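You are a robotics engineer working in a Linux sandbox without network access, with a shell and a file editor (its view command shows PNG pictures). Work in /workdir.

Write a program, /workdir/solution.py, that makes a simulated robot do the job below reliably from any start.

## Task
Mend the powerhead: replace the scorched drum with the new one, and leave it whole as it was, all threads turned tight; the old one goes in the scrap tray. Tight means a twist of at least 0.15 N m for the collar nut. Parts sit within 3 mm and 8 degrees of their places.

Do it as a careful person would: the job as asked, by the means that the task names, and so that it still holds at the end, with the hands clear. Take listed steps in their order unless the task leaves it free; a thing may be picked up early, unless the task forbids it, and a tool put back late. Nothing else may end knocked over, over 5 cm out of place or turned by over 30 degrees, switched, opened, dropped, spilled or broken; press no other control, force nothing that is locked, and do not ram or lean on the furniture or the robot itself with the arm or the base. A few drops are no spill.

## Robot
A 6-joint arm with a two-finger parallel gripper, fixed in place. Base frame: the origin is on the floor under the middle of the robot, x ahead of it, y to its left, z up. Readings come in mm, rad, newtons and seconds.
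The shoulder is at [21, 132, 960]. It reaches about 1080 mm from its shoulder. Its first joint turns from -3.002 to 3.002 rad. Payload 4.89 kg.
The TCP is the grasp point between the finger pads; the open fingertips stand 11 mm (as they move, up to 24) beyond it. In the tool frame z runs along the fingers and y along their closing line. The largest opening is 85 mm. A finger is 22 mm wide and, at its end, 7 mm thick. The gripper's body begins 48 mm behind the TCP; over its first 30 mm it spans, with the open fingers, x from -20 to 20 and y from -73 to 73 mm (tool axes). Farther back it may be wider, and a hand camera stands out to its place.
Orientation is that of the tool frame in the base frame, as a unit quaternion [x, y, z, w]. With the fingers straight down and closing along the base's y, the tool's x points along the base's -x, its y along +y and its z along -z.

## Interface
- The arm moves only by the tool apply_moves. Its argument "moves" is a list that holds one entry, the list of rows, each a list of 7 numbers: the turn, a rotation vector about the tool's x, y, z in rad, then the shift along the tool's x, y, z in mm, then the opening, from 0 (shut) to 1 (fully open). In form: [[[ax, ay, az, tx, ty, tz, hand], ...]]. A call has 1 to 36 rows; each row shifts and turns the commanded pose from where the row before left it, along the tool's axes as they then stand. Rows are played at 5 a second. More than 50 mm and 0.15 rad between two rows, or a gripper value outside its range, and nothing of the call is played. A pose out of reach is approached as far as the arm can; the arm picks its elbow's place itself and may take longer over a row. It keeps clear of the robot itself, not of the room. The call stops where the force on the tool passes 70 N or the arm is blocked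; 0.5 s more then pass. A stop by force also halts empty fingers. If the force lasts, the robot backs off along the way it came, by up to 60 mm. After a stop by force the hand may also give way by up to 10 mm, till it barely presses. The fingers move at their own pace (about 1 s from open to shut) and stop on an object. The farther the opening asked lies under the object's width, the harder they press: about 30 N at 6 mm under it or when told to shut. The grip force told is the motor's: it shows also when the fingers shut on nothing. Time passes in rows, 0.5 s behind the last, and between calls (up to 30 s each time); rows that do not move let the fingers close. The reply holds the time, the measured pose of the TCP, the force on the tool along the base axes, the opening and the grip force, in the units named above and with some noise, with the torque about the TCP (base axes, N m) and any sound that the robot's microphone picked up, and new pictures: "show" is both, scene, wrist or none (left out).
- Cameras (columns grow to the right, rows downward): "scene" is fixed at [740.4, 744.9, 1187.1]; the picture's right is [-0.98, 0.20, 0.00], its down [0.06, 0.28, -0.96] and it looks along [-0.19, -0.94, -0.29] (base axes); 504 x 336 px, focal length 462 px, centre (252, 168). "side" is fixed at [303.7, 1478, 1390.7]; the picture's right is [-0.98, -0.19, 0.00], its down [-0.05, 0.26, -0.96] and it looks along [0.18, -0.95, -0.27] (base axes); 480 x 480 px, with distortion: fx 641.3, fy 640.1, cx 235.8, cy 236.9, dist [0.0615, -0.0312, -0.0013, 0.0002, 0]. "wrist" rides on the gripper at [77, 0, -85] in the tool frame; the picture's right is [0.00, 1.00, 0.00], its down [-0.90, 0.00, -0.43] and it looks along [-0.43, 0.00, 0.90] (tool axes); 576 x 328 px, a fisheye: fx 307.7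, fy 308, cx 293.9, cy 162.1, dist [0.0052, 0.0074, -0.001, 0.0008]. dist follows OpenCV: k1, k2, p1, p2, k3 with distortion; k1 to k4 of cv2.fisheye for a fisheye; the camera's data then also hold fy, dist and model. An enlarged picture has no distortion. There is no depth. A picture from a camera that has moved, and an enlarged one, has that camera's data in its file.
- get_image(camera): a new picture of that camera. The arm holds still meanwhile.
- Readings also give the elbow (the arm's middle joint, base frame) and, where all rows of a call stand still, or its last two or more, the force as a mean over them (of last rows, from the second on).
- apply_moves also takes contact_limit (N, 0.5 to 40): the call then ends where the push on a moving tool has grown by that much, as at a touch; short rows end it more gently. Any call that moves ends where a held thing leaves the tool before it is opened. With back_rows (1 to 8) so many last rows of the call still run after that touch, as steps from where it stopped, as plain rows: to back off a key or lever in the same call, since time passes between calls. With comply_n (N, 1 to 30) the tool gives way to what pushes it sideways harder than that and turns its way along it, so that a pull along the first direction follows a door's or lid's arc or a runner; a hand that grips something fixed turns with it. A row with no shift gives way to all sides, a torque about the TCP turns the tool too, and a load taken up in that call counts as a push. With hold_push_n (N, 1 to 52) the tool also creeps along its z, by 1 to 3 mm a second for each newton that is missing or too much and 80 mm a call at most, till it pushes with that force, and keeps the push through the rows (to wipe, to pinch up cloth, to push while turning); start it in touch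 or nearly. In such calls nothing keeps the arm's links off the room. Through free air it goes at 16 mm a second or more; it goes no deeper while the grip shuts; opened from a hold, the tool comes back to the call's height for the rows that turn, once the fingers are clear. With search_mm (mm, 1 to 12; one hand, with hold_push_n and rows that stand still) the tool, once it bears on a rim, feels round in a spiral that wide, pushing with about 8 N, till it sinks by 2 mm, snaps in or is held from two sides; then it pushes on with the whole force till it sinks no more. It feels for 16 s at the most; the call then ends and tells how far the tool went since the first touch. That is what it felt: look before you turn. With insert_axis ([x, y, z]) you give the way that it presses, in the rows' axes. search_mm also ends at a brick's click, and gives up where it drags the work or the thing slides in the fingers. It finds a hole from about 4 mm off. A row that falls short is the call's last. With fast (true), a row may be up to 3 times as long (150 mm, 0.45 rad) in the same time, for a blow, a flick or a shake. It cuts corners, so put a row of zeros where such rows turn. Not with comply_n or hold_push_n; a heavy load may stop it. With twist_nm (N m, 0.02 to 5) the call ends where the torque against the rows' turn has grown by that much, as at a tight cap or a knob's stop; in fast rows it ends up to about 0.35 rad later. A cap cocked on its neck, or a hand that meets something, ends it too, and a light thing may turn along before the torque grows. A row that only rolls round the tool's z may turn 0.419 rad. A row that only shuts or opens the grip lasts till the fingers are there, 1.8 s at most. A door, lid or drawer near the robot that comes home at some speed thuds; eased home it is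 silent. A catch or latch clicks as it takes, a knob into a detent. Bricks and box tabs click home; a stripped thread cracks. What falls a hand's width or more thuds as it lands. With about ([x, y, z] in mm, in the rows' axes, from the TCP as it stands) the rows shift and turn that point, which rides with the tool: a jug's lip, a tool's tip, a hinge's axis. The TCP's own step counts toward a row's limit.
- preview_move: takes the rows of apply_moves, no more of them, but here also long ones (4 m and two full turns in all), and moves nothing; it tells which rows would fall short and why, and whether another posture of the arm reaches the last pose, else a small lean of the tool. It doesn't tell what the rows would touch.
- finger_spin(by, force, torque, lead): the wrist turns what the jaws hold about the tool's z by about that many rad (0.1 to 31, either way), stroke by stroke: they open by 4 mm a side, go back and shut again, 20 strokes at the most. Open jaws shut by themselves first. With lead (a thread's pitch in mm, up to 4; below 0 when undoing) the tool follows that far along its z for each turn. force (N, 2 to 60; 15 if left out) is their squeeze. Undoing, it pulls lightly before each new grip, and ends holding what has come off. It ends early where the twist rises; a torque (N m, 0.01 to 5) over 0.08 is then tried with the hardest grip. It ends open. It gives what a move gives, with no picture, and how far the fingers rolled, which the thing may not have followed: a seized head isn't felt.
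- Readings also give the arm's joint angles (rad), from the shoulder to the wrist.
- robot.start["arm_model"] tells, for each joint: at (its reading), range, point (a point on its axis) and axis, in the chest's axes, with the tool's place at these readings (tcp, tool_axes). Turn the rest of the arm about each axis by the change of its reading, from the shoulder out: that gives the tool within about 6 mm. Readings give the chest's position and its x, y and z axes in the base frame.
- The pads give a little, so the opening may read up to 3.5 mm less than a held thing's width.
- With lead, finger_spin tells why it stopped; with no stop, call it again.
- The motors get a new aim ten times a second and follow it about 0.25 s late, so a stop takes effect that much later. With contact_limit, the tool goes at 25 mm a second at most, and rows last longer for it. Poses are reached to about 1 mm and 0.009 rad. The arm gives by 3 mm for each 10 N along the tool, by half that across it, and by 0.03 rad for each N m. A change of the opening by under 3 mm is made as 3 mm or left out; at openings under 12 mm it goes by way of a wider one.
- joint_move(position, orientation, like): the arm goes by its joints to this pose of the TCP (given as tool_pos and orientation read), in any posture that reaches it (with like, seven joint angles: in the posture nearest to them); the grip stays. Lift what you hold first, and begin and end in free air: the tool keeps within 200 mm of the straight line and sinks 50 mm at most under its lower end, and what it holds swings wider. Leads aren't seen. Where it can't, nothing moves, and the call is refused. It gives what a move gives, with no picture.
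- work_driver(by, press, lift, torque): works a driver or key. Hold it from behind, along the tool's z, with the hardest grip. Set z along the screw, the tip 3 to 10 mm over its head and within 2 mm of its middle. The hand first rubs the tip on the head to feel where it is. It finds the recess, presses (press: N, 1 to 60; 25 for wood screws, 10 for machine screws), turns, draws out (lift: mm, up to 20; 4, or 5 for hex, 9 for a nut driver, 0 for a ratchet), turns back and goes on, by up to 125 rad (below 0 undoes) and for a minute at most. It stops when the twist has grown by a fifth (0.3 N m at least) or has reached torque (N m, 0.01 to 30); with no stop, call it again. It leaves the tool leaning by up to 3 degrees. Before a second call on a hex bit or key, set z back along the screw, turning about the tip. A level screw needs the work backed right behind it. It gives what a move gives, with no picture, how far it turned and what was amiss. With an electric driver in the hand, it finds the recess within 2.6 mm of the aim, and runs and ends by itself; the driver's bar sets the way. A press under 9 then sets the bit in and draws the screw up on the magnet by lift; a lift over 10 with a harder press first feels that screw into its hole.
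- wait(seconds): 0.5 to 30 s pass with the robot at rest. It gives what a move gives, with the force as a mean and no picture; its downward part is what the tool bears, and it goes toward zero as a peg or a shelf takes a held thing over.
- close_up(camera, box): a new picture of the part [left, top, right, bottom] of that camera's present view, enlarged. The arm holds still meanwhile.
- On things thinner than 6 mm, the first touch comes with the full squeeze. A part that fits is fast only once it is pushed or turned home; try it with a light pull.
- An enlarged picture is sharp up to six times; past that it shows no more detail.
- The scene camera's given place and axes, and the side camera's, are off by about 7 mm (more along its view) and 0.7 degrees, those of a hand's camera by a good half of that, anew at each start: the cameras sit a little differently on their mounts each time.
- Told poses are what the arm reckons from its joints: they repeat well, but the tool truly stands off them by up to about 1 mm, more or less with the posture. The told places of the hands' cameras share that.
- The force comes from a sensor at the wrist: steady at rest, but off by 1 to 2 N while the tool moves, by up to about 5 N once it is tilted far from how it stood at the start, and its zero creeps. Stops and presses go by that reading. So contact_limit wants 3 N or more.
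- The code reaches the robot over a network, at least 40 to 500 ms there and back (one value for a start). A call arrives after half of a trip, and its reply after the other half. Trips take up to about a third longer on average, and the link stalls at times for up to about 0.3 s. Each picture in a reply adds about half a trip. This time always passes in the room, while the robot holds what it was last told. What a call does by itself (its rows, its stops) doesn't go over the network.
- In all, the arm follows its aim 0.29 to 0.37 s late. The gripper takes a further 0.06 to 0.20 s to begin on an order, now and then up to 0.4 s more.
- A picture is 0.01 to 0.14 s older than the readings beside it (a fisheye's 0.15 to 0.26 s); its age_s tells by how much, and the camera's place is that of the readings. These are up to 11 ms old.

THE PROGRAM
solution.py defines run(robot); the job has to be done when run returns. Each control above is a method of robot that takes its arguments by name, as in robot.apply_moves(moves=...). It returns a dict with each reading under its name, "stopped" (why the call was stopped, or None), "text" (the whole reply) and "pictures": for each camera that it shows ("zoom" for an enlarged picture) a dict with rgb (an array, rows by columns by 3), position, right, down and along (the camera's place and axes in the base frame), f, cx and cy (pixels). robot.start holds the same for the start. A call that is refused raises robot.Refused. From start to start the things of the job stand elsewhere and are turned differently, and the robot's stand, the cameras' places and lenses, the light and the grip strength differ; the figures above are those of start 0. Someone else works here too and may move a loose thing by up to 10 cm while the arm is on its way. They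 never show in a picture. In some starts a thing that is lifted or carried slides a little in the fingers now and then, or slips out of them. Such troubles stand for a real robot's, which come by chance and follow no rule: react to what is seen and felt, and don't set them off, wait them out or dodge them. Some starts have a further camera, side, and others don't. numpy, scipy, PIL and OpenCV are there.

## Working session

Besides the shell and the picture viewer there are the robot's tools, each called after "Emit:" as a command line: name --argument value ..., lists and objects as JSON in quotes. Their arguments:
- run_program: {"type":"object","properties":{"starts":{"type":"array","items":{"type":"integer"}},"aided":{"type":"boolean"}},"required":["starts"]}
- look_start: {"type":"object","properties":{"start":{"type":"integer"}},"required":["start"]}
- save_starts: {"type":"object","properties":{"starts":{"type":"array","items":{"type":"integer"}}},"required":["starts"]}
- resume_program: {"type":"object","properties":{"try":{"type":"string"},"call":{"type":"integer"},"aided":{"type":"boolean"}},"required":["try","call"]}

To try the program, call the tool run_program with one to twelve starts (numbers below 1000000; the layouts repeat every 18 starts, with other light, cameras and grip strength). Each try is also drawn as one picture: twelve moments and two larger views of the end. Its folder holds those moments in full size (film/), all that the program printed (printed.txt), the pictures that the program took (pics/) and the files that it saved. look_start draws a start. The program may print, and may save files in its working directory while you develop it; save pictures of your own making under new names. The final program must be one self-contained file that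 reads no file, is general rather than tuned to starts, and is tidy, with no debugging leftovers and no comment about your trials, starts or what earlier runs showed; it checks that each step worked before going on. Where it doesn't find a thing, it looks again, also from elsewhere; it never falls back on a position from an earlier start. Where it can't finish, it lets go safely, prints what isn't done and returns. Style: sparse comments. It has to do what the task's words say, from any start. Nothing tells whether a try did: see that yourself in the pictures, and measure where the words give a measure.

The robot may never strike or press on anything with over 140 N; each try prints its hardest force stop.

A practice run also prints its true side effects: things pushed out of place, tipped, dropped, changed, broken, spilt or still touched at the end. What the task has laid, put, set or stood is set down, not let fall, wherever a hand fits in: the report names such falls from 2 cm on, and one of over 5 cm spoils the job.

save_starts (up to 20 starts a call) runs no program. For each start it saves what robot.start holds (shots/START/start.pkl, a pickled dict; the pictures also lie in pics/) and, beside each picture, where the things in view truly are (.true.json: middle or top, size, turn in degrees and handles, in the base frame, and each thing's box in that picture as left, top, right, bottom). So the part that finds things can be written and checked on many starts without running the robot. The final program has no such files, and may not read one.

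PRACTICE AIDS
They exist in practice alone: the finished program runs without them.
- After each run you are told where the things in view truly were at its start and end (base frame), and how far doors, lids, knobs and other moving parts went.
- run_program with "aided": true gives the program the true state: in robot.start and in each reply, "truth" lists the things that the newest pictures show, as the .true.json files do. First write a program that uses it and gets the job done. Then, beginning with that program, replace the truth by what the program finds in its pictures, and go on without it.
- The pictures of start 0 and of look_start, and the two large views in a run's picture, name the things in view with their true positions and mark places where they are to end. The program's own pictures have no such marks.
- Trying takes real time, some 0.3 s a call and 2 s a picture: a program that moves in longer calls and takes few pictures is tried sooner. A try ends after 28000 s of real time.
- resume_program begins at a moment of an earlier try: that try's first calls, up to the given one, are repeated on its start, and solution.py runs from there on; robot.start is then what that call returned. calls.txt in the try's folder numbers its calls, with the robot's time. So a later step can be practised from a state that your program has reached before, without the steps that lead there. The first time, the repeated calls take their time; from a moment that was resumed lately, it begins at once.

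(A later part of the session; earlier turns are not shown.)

```bash
cd /workdir && cat src/b_arm.py src/d_find.py
```

```text
# ---------------------------------------------------------------- moving

FULL_OPEN = 85.
NO_LEAN = np.zeros(3)


def tool_axes(yaw, lean=NO_LEAN):
    """Fingers down and the camera's side towards yaw, then tipped by the rotation vector lean."""
    return Rot.from_rotvec(lean).as_matrix() @ turn(yaw) @ np.diag([1., -1., -1.])


def yaw_and_lean(axes):
    hinge = np.cross(-UP, axes[:, 2])
    lean = hinge * np.arctan2(np.linalg.norm(hinge), -axes[2, 2]) / max(np.linalg.norm(hinge), 1e-9)
    x = Rot.from_rotvec(-lean).apply(axes[:, 0])
    return np.arctan2(x[1], x[0]), lean


def tip_length(opening):
    return float(np.interp(opening, [0, 20, 30, 40, 55, 70, 85], [23.8, 24.1, 23.5, 22.4, 19.8, 16, 11]))


def ribbon(*corners):
    """Points on a strip along corners, each given as half the strip's width and a place in the other two axes."""
    lines = [np.linspace(a, b, int(np.linalg.norm(np.subtract(a, b)) / 7) + 2)[:-1] for a, b in zip(corners, corners[1:])]
    return np.array([(across, *place) for half, *place in join(*lines, corners[-1])
                     for across in np.linspace(-half, half, int(half / 3.7) + 2)])


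WRIST = join(
    [(*xy, z) for z, size in ((-96, 72), (-108, 76), (-125, 76), (-150, 76), (-190, 80), (-240, 120)) for xy in circle(size, 20)],
    ribbon((19, -38, -80), (19, -20, -48), (19, 20, -48), (19, 38, -80)),
    ribbon((5, 40, -110), (14, 62, -92), (14, 87, -78), (14, 98, -103))[:, [1, 0, 2]],
    ribbon((18, -31, -78), (18, -55, -78), (18, -55, -120))[:, [1, 0, 2]])


@lru_cache(64)
def hand_cloud(*openings):
    """Points on the hand's surface, in the tool's axes."""
    fingers = [ribbon((11, half, tip - 28), (11, half, tip), (11, half + 7, tip), (11, half + 7.5, tip - 5.5), (7, half + 10, tip - 5.5),
                      (7, half + 10, tip - 13), (11, half + 12, tip - 25), (17, half + 14, tip - 36), (17, half + 31, tip - 40),
                      (18, 62 + 0.26 * half, -55), (18, 56 + 0.3 * half, -80))
               for half, tip in ((opening / 2, tip_length(opening)) for opening in openings)]
    return join(WRIST, *fingers, *(finger * [1, -1, 1] for finger in fingers))


class Arm:
    """A pose is seven numbers: the TCP, the yaw (not wrapped) and the lean."""

    def __init__(self, robot):
        self.robot = robot
        self.read(robot.start)
        self.aim = self.pose.copy()
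        self.opening = FULL_OPEN
        self.mount = np.zeros(6)
        self.lens = robot.start['pictures']['wrist']
        self.lens_pos = (self.lens['position'] - self.pos) @ self.axes
        self.lens_axes = View(self.lens).axes @ self.axes

        model = robot.start['arm_model']
        points, side = np.array(model['point']), np.array(model['axis'][1])
        radial = np.cross(side, UP)
        self.shoulder = points[0] + robot.start['chest position']
        self.offset = (model['tcp'] - points[0]) @ side
        self.span = sum(np.linalg.norm(np.cross(points[k + 1] - points[k], side)) for k in (2, 3)) - 12
        self.hand_length = np.linalg.norm(np.cross(model['tcp'] - points[5], radial))
        self.wrist_length = (points[6] - points[5]) @ radial
        self.roll_range = min(model['range'][6][1], -model['range'][6][0]) - 0.22

    def read(self, reply):
        self.pos = np.array(reply['tool_pos'], float)
        self.axes = Rot.from_quat(reply['orientation']).as_matrix()
        self.force = np.array(reply.get('mean force', reply['ft_force']), float)
        self.torque = np.array(reply['torque'], float)
        self.width = reply['gripper_width']
        self.stopped = reply['stopped'] or ''
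        yaw, lean = yaw_and_lean(self.axes)
        joints = reply['joint angles']
        self.yaw = nearest(yaw, np.pi + joints[0] - joints[6])
        self.pose = np.array([*self.pos, self.yaw, *lean])
        self.reply = reply  #DBG

    def bearing(self, pos):
        away = pos - self.shoulder
        return np.arctan2(away[1], away[0]) - np.arcsin(self.offset / np.hypot(away[0], away[1]))

    def yaw_limits(self, pos):
        middle = np.pi + self.bearing(pos)
        return middle - self.roll_range, middle + self.roll_range

    def room(self, way):
        """How far the wrist can still roll that way, as a signed angle."""
        return self.yaw_limits(self.pos)[way > 0] - self.aim[3]

    def wrist(self, pos, lean):
        """Three points along the link behind the hand: its joints and its cap."""
        fingers = Rot.from_rotvec(lean).apply(-UP)
        joint = pos - self.hand_length * fingers
        link = np.cross(np.cross(fingers, turn(self.bearing(joint))[:, 0]), fingers)
        return joint - np.outer([0, 1, 1.3], link) * self.wrist_length / np.linalg.norm(link)

    def reaches(self, pos, lean=NO_LEAN):
        near, far, _ = self.wrist(pos, lean)
        away = far - self.shoulder
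        return np.hypot(away @ turn(self.bearing(near))[:, 0], away[2]) < self.span

    def within_reach(self, pos):
        while not self.reaches(pos):
            pos = pos + 10 * level(self.shoulder - pos, 0) / apart(self.shoulder, pos)
        return pos

    def play(self, rows, **options):
        rows = [[float(x) for x in row[:6]] + [float(row[6]) / FULL_OPEN] for row in rows]
        for k in range(0, len(rows), 36):
            self.read(self.robot.apply_moves(moves=[rows[k:k + 36]], **options))
            trace(self, len(rows), options, k + 36 >= len(rows))  #DBG
            if self.stopped:
                break
        if self.stopped or np.linalg.norm(self.pos - self.aim[:3]) > 8:
            self.aim = self.pose.copy()
        if 'left the tool' in self.stopped:
            raise Slipped('a part slipped out of the fingers')

    def still(self, count=1):
        return [[0] * 6 + [self.opening]] * count

    def follow(self, poses, step=45., touch=None, rest=1):
        """Go straight from pose to pose. With touch, stop at that force and tell whether it did."""
        start = self.aim if touch else self.aim + 0.4 * (self.pose - self.aim)
        rows = []
        for a, b in zip([start, *poses], poses):
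            way = b - a
            count = int(np.ceil(max(np.linalg.norm(way[:3]) / step, (abs(way[3]) + np.linalg.norm(way[4:])) / 0.14, 1)))
            frames = [tool_axes(p[3], p[4:]) for p in np.linspace(a, b, count + 1)]
            rows += [[*Rot.from_matrix(r.T @ s).as_rotvec(), *(way[:3] @ r / count), self.opening]
                     for r, s in zip(frames, frames[1:])]
        self.aim = poses[-1].copy()
        if touch:
            self.play(rows, contact_limit=float(touch))
            return bool(self.stopped)
        rows = sabotage(self, rows)  #DBG
        self.play(rows + self.still(rest))
        if self.stopped:
            raise Retry(f'the arm was stopped on its way ({self.stopped})')
        return False

    def move(self, pos, yaw=None, **options):
        return self.follow([np.array([*pos, self.aim[3] if yaw is None else yaw, *self.aim[4:]])], **options)

    def shift(self, by, **options):
        return self.move(self.aim[:3] + by, **options)

    def settle(self, pos=None, within=0.35):
        """Correct the aim until the readings agree with it."""
        if pos is not None:
            self.aim[:3] = pos
        for attempt in range(7):
            miss = self.aim[:3] - self.pos
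            twist = Rot.from_matrix(self.axes.T @ tool_axes(self.aim[3], self.aim[4:])).as_rotvec()
            if max(np.hypot(*miss[:2]), abs(miss[2]) / 1.5, np.abs(twist).max() * 45) < within + 0.03 * attempt:
                return
            gain = 0.9 if np.linalg.norm(miss) > 1.2 else 0.6
            self.play([[*(0.5 * twist), *(gain * miss @ self.axes), self.opening]])

    def roll_rows(self, angle, rise=0., step=0.41):
        count = int(abs(angle) / step) + 1
        self.aim[2:4] += rise, angle
        return [[0, 0, -angle / count, 0, 0, -rise / count, self.opening] for _ in range(count)]

    def roll_to(self, yaw):
        self.play(self.roll_rows(yaw - self.aim[3]) + self.still())

    def fingers(self, opening):
        self.opening = float(np.clip(opening, 0, FULL_OPEN))
        self.play(self.still(2))

    def view(self, reply, name):
        note_truth(reply, self)  #DBG
        return View({**reply['pictures'][name], 'position': self.pos + self.axes @ self.lens_pos}, self.mount)

    def picture(self):
        return self.view(self.robot.get_image(camera='wrist'), 'wrist')

    def close_up(self, point, radius):
        right, down, along = self.lens_axes @ self.axes.T
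        eye = View({**self.lens, 'position': self.pos + self.axes @ self.lens_pos,
                    'right': right, 'down': down, 'along': along}, self.mount)
        size = np.array(self.lens['rgb'].shape[1::-1])
        half = max(radius * self.lens['f'] / np.linalg.norm(point - eye.pos), 45)
        middle = np.clip(eye.pixel(point), 12, size - 12)
        sides = np.minimum(half, np.minimum(middle, size - middle))
        box = [int(x) for x in (*(middle - sides), *(middle + sides))]
        return self.view(self.robot.close_up(camera='wrist', box=box), 'zoom')


# ---------------------------------------------------------------- finding things

class Workplace:
    """Knows where things are, looks for them, and takes the hand among them."""

    def __init__(self, robot):
        self.robot = robot
        self.arm = Arm(robot)
        self.frame = self.board = self.tray = self.leaflet = self.shaft = self.studs = None
        self.nuts = [make_nut(), make_nut()]
        self.cover, self.collar, self.washer, self.sprocket = make_cover(), make_collar(), make_washer(), make_sprocket()
        self.old_drum, self.new_drum = make_drum('scorched drum', SCORCHED), make_drum('new drum', STEEL)
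        self.parts = [*self.nuts, self.cover, self.collar, self.washer, self.sprocket, self.old_drum, self.new_drum]
        self.held = None
        self.grasp = self.grasp_axes = self.grasp_width = None
        self.earlier = {station: [] for station in STATIONS}
        self.felt = []  # blocks where something unseen was touched

    @property
    def front(self):
        """The tool's yaw with the camera on the side away from the leaflet."""
        return self.frame.yaw - np.pi / 2

    def z(self, height):
        return self.frame.origin[2] + height

    def known(self, but=None):
        return [part for part in self.parts if part.pos is not None and not part.lost and part not in (but, self.held)]

    def obstacles(self, but=None):
        groups = [(self.frame, POWERHEAD_BLOCKS), (self.board, BOARD_BLOCKS), (self.tray, TRAY_BLOCKS), (self.leaflet, LEAFLET_BLOCKS)]
        groups += [part.blocks() for part in self.known(but)] + ([] if but else self.felt)
        return Obstacles([group for group in groups if group[0]])

    def check_grip(self):
        if self.held and abs(self.arm.width - self.grasp_width) > 4.5:
            raise Slipped(f'the {self.held.name} is not in the fingers')

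    def load(self):
        """Points on the held part, in the tool's axes."""
        return self.grasp + self.held.shape.cloud @ self.grasp_axes.T if self.held else np.zeros((0, 3))

    def safe_heights(self, poses):
        things = self.obstacles()
        cloud = join(hand_cloud(self.arm.opening, self.arm.width), self.load())
        margin = 12 if self.held and self.held is not self.cover else 20
        clouds = [cloud @ tool_axes(pose[3], pose[4:]).T for pose in poses]
        return np.array([(things.floors(pose[:3] + c, 14) - c[:, 2]).max() + margin for pose, c in zip(poses, clouds)])

    def travel(self, pos, yaw, lean=NO_LEAN):
        """Go over whatever is in the way; a part is carried no higher than that needs."""
        arm = self.arm
        goal = np.array([*pos, yaw, *lean])
        stride = 25 if self.held else 40
        count = int(max(apart(arm.aim, pos) / stride, np.linalg.norm(goal[3:] - arm.aim[3:]) / 0.13))
        way = np.linspace(arm.aim, goal, count + 2) if count else np.zeros((0, 7))
        if count:
            need = maximum_filter1d(self.safe_heights(way), 3)
            floor = slice(None, None, count + 1 if self.held else 1)
            need[floor] = np.maximum(need, way[:, 2])[floor]
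            way[:, 2] = np.minimum(np.maximum.accumulate(need), np.maximum.accumulate(need[::-1])[::-1])
        arm.follow([*way, goal], step=35 if self.held else 45, rest=2)
        self.check_grip()

    def viewpoint(self, pos):
        pos = self.arm.within_reach(pos)
        return self.arm.within_reach(level(pos, max(pos[2], *self.safe_heights([np.array([*pos, self.front, *NO_LEAN])]))))

    # ---- the powerhead

    def places_to_try(self):
        middle = level(self.arm.shoulder, BENCH_GUESS + 100)
        pics = self.robot.start['pictures']
        patches = [biggest_patch(View(pics[name]), red, middle, 1100, 0.2) for name in ('scene', 'wrist', 'side') if name in pics]
        places = [place for place, area in patches if area > 6000]
        return places + [middle + turn(a) @ [650, 0, 0] for a in (0, -0.7, 0.7, -1.4, 1.4, -2.1, 2.1)]

    def find_powerhead(self):
        arm = self.arm
        height = max(arm.pos[2], BENCH_GUESS + 340)
        for place in self.places_to_try():
            for _ in range(2):
                away = level(place - arm.shoulder, 0)
                distance = np.linalg.norm(away)
                stand = arm.shoulder + away * np.clip(distance - 40, 420, 780) / distance
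                arm.move(level(stand, height), np.pi + np.arctan2(away[1], away[0]), rest=2)
                view = arm.picture()
                middle, area = biggest_patch(view, red, level(place, BENCH_GUESS + 132), 350, 0.5)
                if area < 8000:
                    break
                fit = best(match(view, COVER_WHOLE, along_sight(view, middle, BENCH_GUESS + BLOCK[2] + dz), 70, 0.6,
                                 fan(0, np.pi, 0.05)) for dz in (-30, 0, 30))
                fit = best(match(view, COVER_WHOLE, along_sight(view, fit.pos, fit.pos[2] + dz), 4, 1.5,
                                 fan(fit.yaw, 0.04, 0.01)) for dz in range(-20, 21, 4))
                show('overview', fit)  #DBG
                if fit.score > 0.4:
                    yaw = nearest(fit.yaw, arm.yaw + np.pi / 2)
                    self.frame = Frame(fit.pos - turn(yaw) @ BLOCK, yaw)
                    return
                place = middle
        raise Trouble('the powerhead was not found')

    def feel_height(self):
        arm, block = self.arm, self.frame.at(*BLOCK)
        arm.opening = 17.
        arm.move(level(block, arm.pos[2]), self.front)
        arm.move(block + UP * 50)
        if not arm.move(block - UP * 5, step=4, touch=4):
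            raise Trouble('the cover was not felt')
        arm.shift(UP * 3)
        arm.shift(-UP * 6, step=1, touch=3)
        self.frame.origin[2] = arm.pos[2] - tip_length(arm.width) - BLOCK[2]

    def calibrate(self):
        """Find the error of the camera's mount, and the nuts, from views all round the cover."""
        arm, frame = self.arm, self.frame
        outlines = [LABEL, VENTS, NUT_FACE, NUT_FACE]
        marks = np.array([frame.at(*BLOCK), frame.at(-32.9, 0, 132)] + [frame.at(u, 0, 145) for u in STUDS])
        yaws = [frame.yaw] * 4
        pics = []
        arm.shift(UP * 26)
        arm.opening = FULL_OPEN
        for u, z, quarters, radius in ((0, 196, 0, 60), (45, 196, -1, 70), (45, 280, 0, 105), (45, 196, 1, 70), (100, 196, 0, 55)):
            arm.move(frame.at(u, 0, z), self.front + quarters * np.pi / 2, rest=2)
            pics.append(arm.close_up(frame.at(u, 0, 140), radius).pic)

        def sharpness(mount):
            view = View(pics[0], mount)
            return sum(match(view, outlines[k], marks[k], 14, 3, fan(frame.yaw, 0.02, 0.01)).score for k in (0, 1))

        mount = max((np.array([0, 0, d, 0, 0, 0.]) for d in range(-15, 16, 3)), key=sharpness)
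        for span in (14, 3, 1.5):
            sightings = []
            for pic in pics:
                view = View(pic, mount)
                for k, outline in enumerate(outlines):
                    if view.shows(marks[k] + outline[:, :3] @ turn(frame.yaw).T):
                        slack = SIXTH / 2 if k > 1 and span > 2 else 0.02
                        fit = measure(view, outline, marks[k], span, yaws[k], slack)
                        if fit.score > 0.45:
                            sightings.append((pic, k, view.pixel(fit.pos), fit))

            def misses(x):
                points = marks + np.column_stack([x[6:].reshape(-1, 2), np.zeros(4)])
                errors = [(View(pic, x[:6]).pixel(points[k]) - pixel) * np.linalg.norm(points[k] - pic['position'])
                          / pic['f'] / 0.1 for pic, k, pixel, _ in sightings]
                return np.concatenate([*errors, x[:3] / 4, x[3:6] / 0.008])

            if len(sightings) < 7 or len({k for _, k, _, _ in sightings}) < 4:
                raise Trouble('the cover and its nuts could not be made out')
            solved = least_squares(misses, np.append(mount, np.zeros(8)), loss='soft_l1', x_scale='jac')
            mount = solved.x[:6]
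            marks[:, :2] += solved.x[6:].reshape(-1, 2)
            yaws = [best(s[3] for s in sightings if s[1] == k).yaw for k in range(4)]
            note('calib', mount[:3], np.degrees(mount[3:]), len(sightings), 'rms', np.sqrt(np.mean(solved.fun[:-6] ** 2)) * 0.1, np.array([s[3].score for s in sightings]))  #DBG
        if np.median(np.abs(solved.fun)) > 2.5 or abs(apart(marks[2], marks[3]) - 48) > 1.5:
            raise Trouble('the views of the cover do not agree')
        arm.mount = mount
        line = marks[3] - marks[1]
        yaw = nearest(np.arctan2(line[1], line[0]), frame.yaw)
        self.frame = Frame(level(marks[2:].mean(0) - turn(yaw) @ [np.mean(STUDS), 0, 0], frame.origin[2]), yaw)
        DBG['frame'] = self.frame  #DBG
        note('frame', self.frame.origin, np.degrees(yaw), [loc(m) for m in marks])  #DBG
        pickle.dump((self.frame.origin, yaw, mount, marks), open('calib.pkl', 'wb'))  #DBG
        self.studs = marks[2:]
        self.shaft = self.frame.at(0, 0)
        for nut, place, nut_yaw in zip(self.nuts, self.studs, yaws[2:]):
            nut.put(place, nut_yaw)
        self.cover.put(marks[0], yaw)
        for part in (self.collar, self.washer, self.sprocket, self.old_drum):
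            part.put(self.frame.at(0, 0, part.seat), yaw)

    def measure_shaft(self):
        top = level(self.shaft, self.z(SHAFT_TOP))
        self.arm.opening = 50.
        for height in (45, 60, 35):
            self.travel(top + UP * height, self.front)
            fit = measure(self.arm.close_up(top, 16), SHAFT_END, top, 3, res=9)
            show('shaft', fit)  #DBG
            if fit.score > 0.4:
                self.shaft = fit.pos
                return
        raise Trouble('the crankshaft was not made out')

    # ---- the bench

    def look_from(self, station):
        if not self.held:
            self.arm.opening = FULL_OPEN
        self.travel(self.arm.within_reach(self.frame.at(*station)), self.front)
        return self.arm.picture()

    def survey(self, stations):
        """Keep pictures of the bench, to tell later where something has come to lie."""
        for station in stations:
            self.earlier[station].append(self.look_from(station))

    def find_board(self):
        fit = best(measure(self.earlier[station][0], BOARD, self.frame.at(290, 0, BOARD_TOP), 110, self.frame.yaw, 0.6, 2)
                   for station in STATIONS[3:5])
        show('board', fit)  #DBG
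        if fit.score > 0.4:
            self.board = Frame(level(fit.pos, self.z(0)), fit.yaw)

    def find_leaflet(self):
        """Seek the pose in which the margin of its panel is whitest against what lies round it."""
        def border(out):
            return np.array([(u, -1.5 * out, 0) for u in range(-195, 196, 30)]
                            + [(side * (210 + out), LEAFLET_SLOPE * z, z) for side in (-1, 1) for z in range(10, 100, 15)])

        places = np.array([self.frame.at(u, v) for u in range(-120, 220, 7) for v in range(70, 250, 6)])
        fits = []
        for yaw in fan(self.frame.yaw, 0.45, 0.03):
            contrast = 0
            for station in STATIONS[:5]:
                inner, outer = (self.earlier[station][0].colours(places[:, None] + border(out) @ turn(yaw).T).min(-1) for out in (-5, 5))
                contrast += (inner - outer > 70).mean(1) / 5
            fits.append(Fit(places[contrast.argmax()], yaw, contrast.max()))
        fit = best(fits)
        show('leaflet', fit, 'clutch leaflet')  #DBG
        if fit.score > 0.2:
            self.leaflet = Frame(fit.pos, fit.yaw)

    def upright_match(self, part, view, station):
        return match(view, part.outline, self.frame.at(station[0], 0, part.height), 110, 1.5, fan(0, part.period / 2, 0.12))

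    def find_new_drum(self):
        drum = self.new_drum
        fit = best(self.upright_match(drum, self.earlier[station][0], station) for station in STATIONS[:6])
        show('new drum', fit)  #DBG
        drum.put(fit.pos, fit.yaw)
        drum.lost = fit.score < 0.35

    def sight_tray(self, view):
        around = level(self.tray.origin if self.tray else view.pos, self.z(TRAY_RIM))
        middle, area = biggest_patch(view, green, around, 220, 0.5)
        if area < 800:
            return False
        fit = best(measure(view, TRAY, middle, 65, self.frame.yaw + k * np.pi / 4, np.pi / 8, 2) for k in (-1, 0, 1, 2))
        show(f'tray {area}', fit, 'scrap tray')  #DBG
        if fit.score > 0.3:
            self.tray = Frame(level(fit.pos, self.z(0)), fit.yaw)
        return fit.score > 0.3

    def find_tray(self):
        if not any(self.sight_tray(self.look_from(station)) for station in STATIONS):
            raise Trouble('the scrap tray was not found')

    def see(self, part, span, slack=SIXTH / 2):
        view = self.arm.close_up(part.pos, part.radius + span + 6)
        return measure(view, part.outline, part.pos, span, part.yaw, min(slack, part.period / 2))

    def leads(self, part):
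        """Places where the part may lie, the likeliest first."""
        things, middle, rise = self.obstacles(part), part.middle(), part.shape.size / 2
        last = level(middle, min(middle[2], things.support(middle, part.radius) + rise))
        yield last
        look_from = lru_cache(None)(self.look_from)
        for surveys, station in product((2, 1), sorted(STATIONS, key=lambda station: apart(self.frame.at(*station), last))):
            view = look_from(station)
            spots = changes(self.earlier[station][:surveys], view, self.frame.at(station[0], station[1] + 40), part.radius, part.tint)
            note('changes', DBG['shots'], station, [loc(p)[:2].round().tolist() for p in spots], DBG['shares'], true(part.name))  #DBG
            for spot in spots[:6]:
                ray = np.linspace(view.pos, spot, 150)
                yield along_sight(view, spot, ray[np.argmax(things.gaps(ray) < 1), 2] + rise)
            fit = self.upright_match(part, view, station)
            if fit.score > 0.4:
                part.put(fit.pos, fit.yaw)
                yield part.middle()

    def views_of(self, place, size, things):
        """Close views from three sides from which little hides the place."""
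        arm = self.arm
        u, v, z = self.frame.local(place)
        arm.opening = FULL_OPEN
        stands = [self.viewpoint(self.frame.at(u + du, v + dv, z + 40 + min(size, 90)))
                  for du, dv in ((-65, 50), (0, -30), (65, 50), (-75, 85), (75, 85), (0, 20), (0, 90))]

        def hidden(stand):
            eye = stand + tool_axes(self.front) @ arm.lens_pos
            return sum(things.gaps(np.linspace(place + 8 * UP + aside, eye, 40)[3:]).min() == 0
                       for aside in 0.3 * size * heading(fan(0, 2.5, 1.25)))

        views = []
        for stand in sorted(stands, key=hidden)[:3]:
            self.travel(stand, self.front)
            views.append(arm.close_up(place, size))
        return views

    def inspect(self, part, place):
        """Score, middle and axes of the part's likeliest pose at about that place."""
        things, shape = self.obstacles(part), part.shape
        span = 30 + shape.size / 4
        views = self.views_of(place, shape.size + span, things)
        score, middle, axes = locate(views, shape, place, span, part.attitudes(), things)
        colour = np.mean([tinted(view.colours(middle + shape.inside @ axes.T), part.tint) for view in views])
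        note('inspect', part.name, DBG['shots'], 'at', loc(place), f's={score:.2f} c={colour:.2f}', loc(middle), 'tilt', round(np.degrees(np.arccos(axes[2, 2]))), true(part.name))  #DBG
        for other in self.known(part):
            if np.linalg.norm(other.middle() - middle) < 5:
                score *= 0 if other.name == part.name else 0.6
        return score * (colour > 0.25), middle, axes

    def adopt(self, part, middle, axes):
        things, shape = self.obstacles(part), part.shape
        if part.reversible and axes[2, 2] < 0:
            axes = axes * [1, -1, -1]
        if abs(axes[2, 2]) > np.cos(0.2 if things.flat(middle, part.radius) else 0.03 + 0.9 / shape.size):
            side = np.sign(axes[2, 2])
            axes = turn(np.arctan2(axes[1, 0], axes[0, 0]) if part.period else self.frame.yaw) * [1, side, side]
            resting = things.support(middle, part.radius) + part.height / 2
            if abs(middle[2] - resting) < 2.5:
                middle = level(middle, resting)
        part.pos, part.axes, part.lost = middle - axes @ shape.middle, axes, False

    def search(self, part, trust_last):
        """Follow the leads until the part is plainly seen, or else settle for the best sighting."""
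        tried, sightings, last = [], [], part.middle()
        for place in self.leads(part):
            for score, middle, axes in sightings:
                if score > 0.42 and np.linalg.norm(middle - place) < 15 and trust_last:
                    return self.adopt(part, middle, axes)
            while self.frame.local(place)[1] > FRONT_EDGE and all(np.linalg.norm(place - other) > 18 for other in tried):
                score, middle, axes = self.inspect(part, place)
                expected = trust_last and np.linalg.norm(middle - last) < 20
                if score > (0.5 if expected else 0.65 if apart(middle, place) < 20 else 0.95):
                    return self.adopt(part, middle, axes)
                tried.append(place)
                sightings.append((score, middle, axes))
                if score > 0.3:
                    place = middle
        sightings = [(score - apart(middle, last) / 1500, middle, axes) for score, middle, axes in sightings if score > 0.35]
        if not sightings:
            raise Trouble(f'the {part.name} was not found')
        self.adopt(part, *max(sightings, key=lambda sighting: sighting[0])[1:])
```

```bash
cd /workdir && cat src/c_bench.py src/dbg.py build.py
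```

```text
# ---------------------------------------------------------------- the powerhead and its parts

# The powerhead's frame: u from the crankshaft towards the studs, v towards the leaflet, z above the bench.
STUDS = (77., 125.)
STUD_TOP = 144.
SHAFT_TOP = 126.3
HUB_TOP = 114.
BLOCK = (13.8, 0., 146.)
BOARD_TOP = 10.
TRAY_RIM, TRAY_FLOOR = 28., 4.
LEAFLET_SLOPE = 0.54
FRONT_EDGE = -112.
BENCH_GUESS = 720.
STATIONS = [*((u, -40, 240) for u in (-270, -120, 30, 180, 330, 480)), (120, 120, 300), (-20, 120, 300)]
THREAD = 7.6
PITCH = 1.25
TWIST_AIMED, TWIST_NEEDED = 0.28, 0.2
COLLAR_SNAP = 1.2
STEEL, SCORCHED, BRASS, RED_PAINT = (0.08, -0.13), (0., 0.25), (0.34, -0.96), (0.86, -0.1)

# Blocks: the ranges of u, v and z, and a radius by which they are widened.
POWERHEAD_BLOCKS = [
    (-900, 900, -200, 400, -30, 0, 0), (-88, 168, -73, 73, 0, 12, 0), (-50, 130, -70, 70, 0, 40, 0),
    (-58, 147, -55, 55, 0, 85, 0), (48, 82, -72, -55, 0, 72, 0), (0, 78, 55, 90, 0, 80, 0),
    (-51, -45, -46, 46, 0, 106, 0), (-51, 60, 40, 46, 0, 106, 0), (58, 141, -26, 45, 0, 106, 0),
    (0, 0, 0, 0, 0, 100, 29), (0, 0, 0, 0, 0, SHAFT_TOP, 5), *((u, u, 0, 0, 0, STUD_TOP, 4) for u in STUDS),
    (-85, -58, -36, 36, 30, 72, 0), (-130, -130, -26, 26, 41, 59, 9), *((-130, -85, v, v, 41, 59, 9) for v in (-26, 26))]
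LEAFLET_BLOCKS = [(-215, 215, LEAFLET_SLOPE * z - 3, 170, 0, 1.3 * z + 6, 0) for z in 20 * (1.3 ** np.arange(11) - 1)]
BOARD_BLOCKS = [(-80, 80, -50, 50, 0, BOARD_TOP, 0), (-64, -38, 3, 46, 0, 18, 0), *((u, u, -23, -23, 0, 16, 3) for u in (-50, 0))]
TRAY_BLOCKS = [(-65, 65, -55, 55, 0, TRAY_FLOOR, 0), *((u, u, -54, 54, 0, TRAY_RIM, 2) for u in (-63, 63)),
               *((-64, 64, v, v, 0, TRAY_RIM, 2) for v in (-53, 53))]

SLOTS = [oblong(2.65, 48, at=(7 * k, 0)) for k in (-1, 0, 1)]
LABEL = rim(oblong(46, 12))
VENTS = join(*map(rim, SLOTS))
NUT_FACE = join(rim(hexagon(19)), ring(8.6))
COVER_FACE = join(LABEL, VENTS + [-46.7, 0, -14, 0, 0])
COVER_WHOLE = join(COVER_FACE, rim(oblong(194, 92, at=(32.2, 0)), -14))
SHAFT_END = join(ring(7.4), ring(10, -1.3))
TRAY = join(rim(oblong(130, 110)), rim(oblong(124, 104)))
BOARD = rim(oblong(160, 100))


class Frame:
    def __init__(self, origin, yaw):
        self.origin, self.yaw = origin, yaw

    def at(self, u, v, z=0.):
        return self.origin + turn(self.yaw) @ [u, v, z]

    def local(self, points):
        return (points - self.origin) @ turn(self.yaw)


class Obstacles:
    """Groups of blocks, each in a frame of its own."""

    def __init__(self, groups):
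        self.groups = [(frame, np.array(blocks, float).T) for frame, blocks in groups]
        self.bottoms, self.tops = (np.concatenate([b[k] + frame.origin[2] for frame, b in self.groups]) for k in (4, 5))

    def beside(self, points):
        """Level distance from each point to each block, below zero inside."""
        distances = []
        for frame, (u0, u1, v0, v1, _, _, radius) in self.groups:
            u, v = frame.local(points).T[:2, :, None]
            du, dv = np.maximum(u0 - u, u - u1), np.maximum(v0 - v, v - v1)
            distances.append(np.hypot(du.clip(0), dv.clip(0)) + np.maximum(du, dv).clip(max=0) - radius)
        return np.hstack(distances)

    def gaps(self, points):
        z = points[:, 2:]
        return np.hypot(self.beside(points).clip(0), z - np.clip(z, self.bottoms, self.tops)).min(1)

    def floors(self, points, margin=0.):
        return np.where(self.beside(points) <= margin, self.tops, self.tops[0]).max(1)

    def sunk(self, points, depth):
        """The share of the points that lie that deep inside a block."""
        z = points[:, 2:]
        return ((self.beside(points) < -1.5) & (z < self.tops - depth) & (z > self.bottoms + 2)).any(1).mean()

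    def flat(self, place, radius):
        return self.floors(place[None], radius)[0] == self.floors(place[None], -radius / 2)[0]

    def overhang(self, points):
        return ((self.beside(points) < 4) & (self.bottoms > points[:, 2].max())).any()

    def support(self, place, radius):
        """Height of what a thing of that radius would lie on."""
        return np.median(self.floors(place + 0.8 * radius * heading(fan(0, 2.5, 1))))


@dataclass(eq=False)
class Part:
    name: str
    outline: np.ndarray
    shape: Shape
    width: float            # between the fingers
    depth: float            # how far below its top the fingertips go
    seat: float             # height of its top when fitted
    period: float = 0.      # turn after which it looks the same; 0 if round
    reversible: bool = False
    ahead: float = 0.       # from its top's middle to where it is gripped
    wall: float = 0.        # radius of a wall that can be gripped from the open side
    tint: tuple = STEEL
    home: np.ndarray = None
    pos: np.ndarray = None  # its top's middle, as last seen
    axes: np.ndarray = None
    lost: bool = False

    def __post_init__(self):
        self.height = -self.shape.cloud[:, 2].min()
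        self.radius = np.hypot(*self.outline[:, :2].T).max()
        radii = np.hypot(*self.shape.cloud[:, :2].T)
        widest = self.shape.cloud[radii > 0.75 * radii.max(), 2]
        self.girth, self.band = 2 * radii.max(), np.linspace(widest.max(), widest.min(), 12)

    @property
    def yaw(self):
        return np.arctan2(self.axes[1, 0], self.axes[0, 0])

    @property
    def upright(self):
        return self.axes[2, 2] > np.cos(0.03)

    def put(self, pos, yaw):
        self.pos, self.axes = np.array(pos), turn(yaw)

    def middle(self):
        return self.pos + self.axes @ self.shape.middle

    def cloud(self):
        return self.pos + self.shape.cloud @ self.axes.T

    def grip_point(self):
        return self.pos + self.axes @ [self.ahead, 0, tip_length(self.width) - self.depth]

    def grip_turns(self):
        """The tool's yaws, from the part's own, at which the fingers meet it squarely."""
        return np.array([0, np.pi]) if self.ahead else np.pi / 2 + np.arange(0, 6.2, self.period or SIXTH / 2)

    def blocks(self):
        """A frame, and blocks in it that enclose the part."""
        if not self.upright:
            cloud = self.cloud() - self.pos
            return Frame(self.pos, 0.), [(*np.ravel([cloud.min(0), cloud.max(0)], 'F'), 0)]
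        return Frame(self.pos, self.yaw), [
            (*corners[:, 0].take([1, 0]), *corners[:, 1].take([2, 0]), bottom, top, 0) if len(corners) == 4
            else (0, 0, 0, 0, bottom, top, np.hypot(*corners[0])) for corners, top, bottom in self.shape.solid]

    def attitudes(self):
        """The ways in which it may have come to lie."""
        if self.ahead:
            step, most, spins = 0.14, 0.8, fan(self.yaw, 0.55, 0.14)
        else:
            step, most = np.pi / 12, np.pi / 2 if self.reversible else np.pi
            spins = np.arange(0, self.period + 0.01, SIXTH / 3)[:3]
        return [Rot.from_rotvec(tilt * hinge).as_matrix() @ turn(spin) for tilt in np.arange(0, most + 0.01, step)
                for hinge in heading(np.linspace(0, 2 * np.pi, max(round(6 * np.sin(tilt) / step), 1), endpoint=False))
                for spin in spins]


def make_nut():
    shape = Shape([(hexagon(19), 0, -11.5), (circle(24), -11.5, -13)], [(circle(8.6), 1, -14)])
    return Part('collar nut', join(NUT_FACE, ring(24, -11.5, True)), shape, 19, 10, 145, SIXTH)


def make_cover():
    steps = [(oblong(length, width, at=(32.2, 0)), top, bottom)
             for length, width, top, bottom in ((194, 92, -14, -17), (170, 89, -17, -30), (150, 40, -30, -40))]
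    shape = Shape([(oblong(52, 26), 0, -14), *steps], [(oblong(46, 12), 1, -9)])
    return Part('clutch cover', COVER_FACE, shape, 26, 12, BLOCK[2], 2 * np.pi, ahead=14, tint=RED_PAINT)


def make_collar():
    shape = Shape([(circle(18), 0, -11)], [(circle(11), 1, -12)])
    return Part('retaining collar', join(ring(18), ring(11), ring(18, -11, True)), shape, 18, 6.2, 128, reversible=True)


def make_washer():
    shape = Shape([(circle(30), 0, -5.5)], [(circle(27), 1, -3.5), (circle(11), 1, -7)])
    return Part('cup washer', join(ring(29.7), ring(27), ring(11, -3.5)), shape, 30, 4.8, 120.4, tint=BRASS)


def make_sprocket():
    shape = Shape([(circle(36), 0, -9)], [(hexagon(21.8), 1, -10)])
    return Part('rim sprocket', join(ring(36), rim(hexagon(21.8))), shape, 36, 8, 113, SIXTH, reversible=True)


def make_drum(name, tint):
    shape = Shape([(hexagon(21), 0, -10), (circle(68), -10, -27.5)], [(circle(16.8), 1, -28), (circle(62), -13, -28)])
    outline = join(rim(hexagon(20.9)), ring(16.9), ring(68, -10)[::3])
    return Part(name, outline, shape, 21, 9.2, HUB_TOP, SIXTH, wall=32.5, tint=tint)


import pickle, sys, json  #DBG
DROPS = 0  #DBG
ONLY = ''  #DBG
DRILL = 0  #DBG
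DBG = dict(frame=None, n=0, shots=0, truth=None, fire=False, left=0)  #DBG
np.set_printoptions(suppress=True, precision=2, linewidth=200)  #DBG
def note(*a):  #DBG
    with open('log.txt', 'a') as f: print(*a, file=f)  #DBG
def loc(p):  #DBG
    F = DBG['frame']  #DBG
    return np.round(p[:3] if F is None else F.local(np.array(p[:3])), 1)  #DBG
def trace(arm, n, options, last):  #DBG
    r = arm.reply  #DBG
    if DBG['fire'] and last:  #DBG
        DBG['fire'] = False; arm.stopped = 'FORCED: left the tool'; arm.opening = 0.  #DBG
    extra = {k: v for k, v in r.items() if k not in ('time_s','tool_pos','orientation','ft_force','torque','gripper_width','grip_force','joint angles','elbow','chest position','chest axes','text','pictures','truth','stopped','arm_model','mean force') and not k.startswith(('joints allow','stopped in'))}  #DBG
    fr = sys._getframe(2); names = []  #DBG
    while fr and len(names) < 2:  #DBG
        if fr.f_code.co_name not in ('follow', 'move', 'shift', '<genexpr>'): names.append(fr.f_code.co_name)  #DBG
        fr = fr.f_back  #DBG
    note(f"  [{r['time_s']:.0f}] {'<'.join(names)} n={n} {list(options.values()) or ''} p={loc(arm.pos)} d={np.round(loc(arm.aim) - loc(arm.pos), 1)} yaw={np.degrees(arm.yaw):.0f} f={arm.force} tz={arm.torque[2]} w={arm.width} {arm.stopped[:48]} {extra or ''}")  #DBG
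def note_truth(reply, arm):  #DBG
    DBG['shots'] += 1  #DBG
    DBG['truth'] = reply.get('truth')  #DBG
    with open('cams.txt', 'a') as f: print(json.dumps([DBG['shots'], list(reply['pictures']), list(arm.pos + arm.axes @ arm.lens_pos), DBG['truth'], list(arm.pos), arm.axes.tolist(), [list(map(float, p[k])) for p in reply['pictures'].values() for k in ('position', 'right', 'down', 'along')], 'wrist' in reply['pictures']]), file=f)  #DBG
def true(name):  #DBG
    return ' '.join(f"T{loc(np.array(t['centre']))} y{t['yaw']:.0f} t{t['tilt']} z{t['foot_top_z']}" for t in DBG['truth'] or [] if t['name'] == name and 'centre' in t)  #DBG
def show(tag, fit, name=''):  #DBG
    note(f"{tag} #{DBG['shots']}: {loc(fit.pos)} yaw={np.degrees(fit.yaw):.1f} s={fit.score:.2f} {true(name)}")  #DBG
def plan_drops(robot):  #DBG
    DBG['rng'] = np.random.default_rng(int(abs(robot.start['pictures']['wrist']['rgb'].astype(int).sum())))  #DBG
    DBG['left'] = DROPS  #DBG
def sabotage(arm, rows):  #DBG
    job = DBG.get('job')  #DBG
    if DBG['left'] and job.held and len(rows) > 7 and ONLY in job.held.name and not any(sys._getframe(k).f_code.co_name in ('rescue', 'turn_up') for k in (2, 3, 4, 5, 6)) and DBG['rng'].random() < (1 if DRILL else 0.75 if ONLY else 0.45):  #DBG
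        k = int(DBG['rng'].integers(int(len(rows) * (0.25 if DRILL else 0.1)), int(len(rows) * (0.7 if DRILL else 0.9))))  #DBG
        DBG['left'] -= 1; DBG['fire'] = True  #DBG
        return rows[:k] + [row[:6] + [min(job.held.width + 25, 85)] for row in rows[k:k + 4]]  #DBG
    return rows  #DBG
"""build.py [final|dbg] [DROPS=n] [extra src files]"""
import sys,re
dbg=len(sys.argv)<2 or sys.argv[1]!='final'
extra=[a for a in sys.argv[2:] if '=' not in a]
parts=['a_vision.py']+(['dbg.py'] if dbg else [])+['b_arm.py','c_bench.py','d_find.py','e_handle.py','f_job.py']+extra
s=''.join(open('/workdir/src/'+p).read() for p in parts)
for a in sys.argv[2:]:
    if '=' in a: k,v=a.split('='); s=re.sub(rf'^{k} = .*$',f'{k} = {v}  #DBG',s,count=1,flags=re.M)
if not dbg: s=''.join(l for l in s.splitlines(True) if '#DBG' not in l)
open('/workdir/solution.py','w').write(s); compile(s,'s','exec'); print(len(s.splitlines()),'lines')
```

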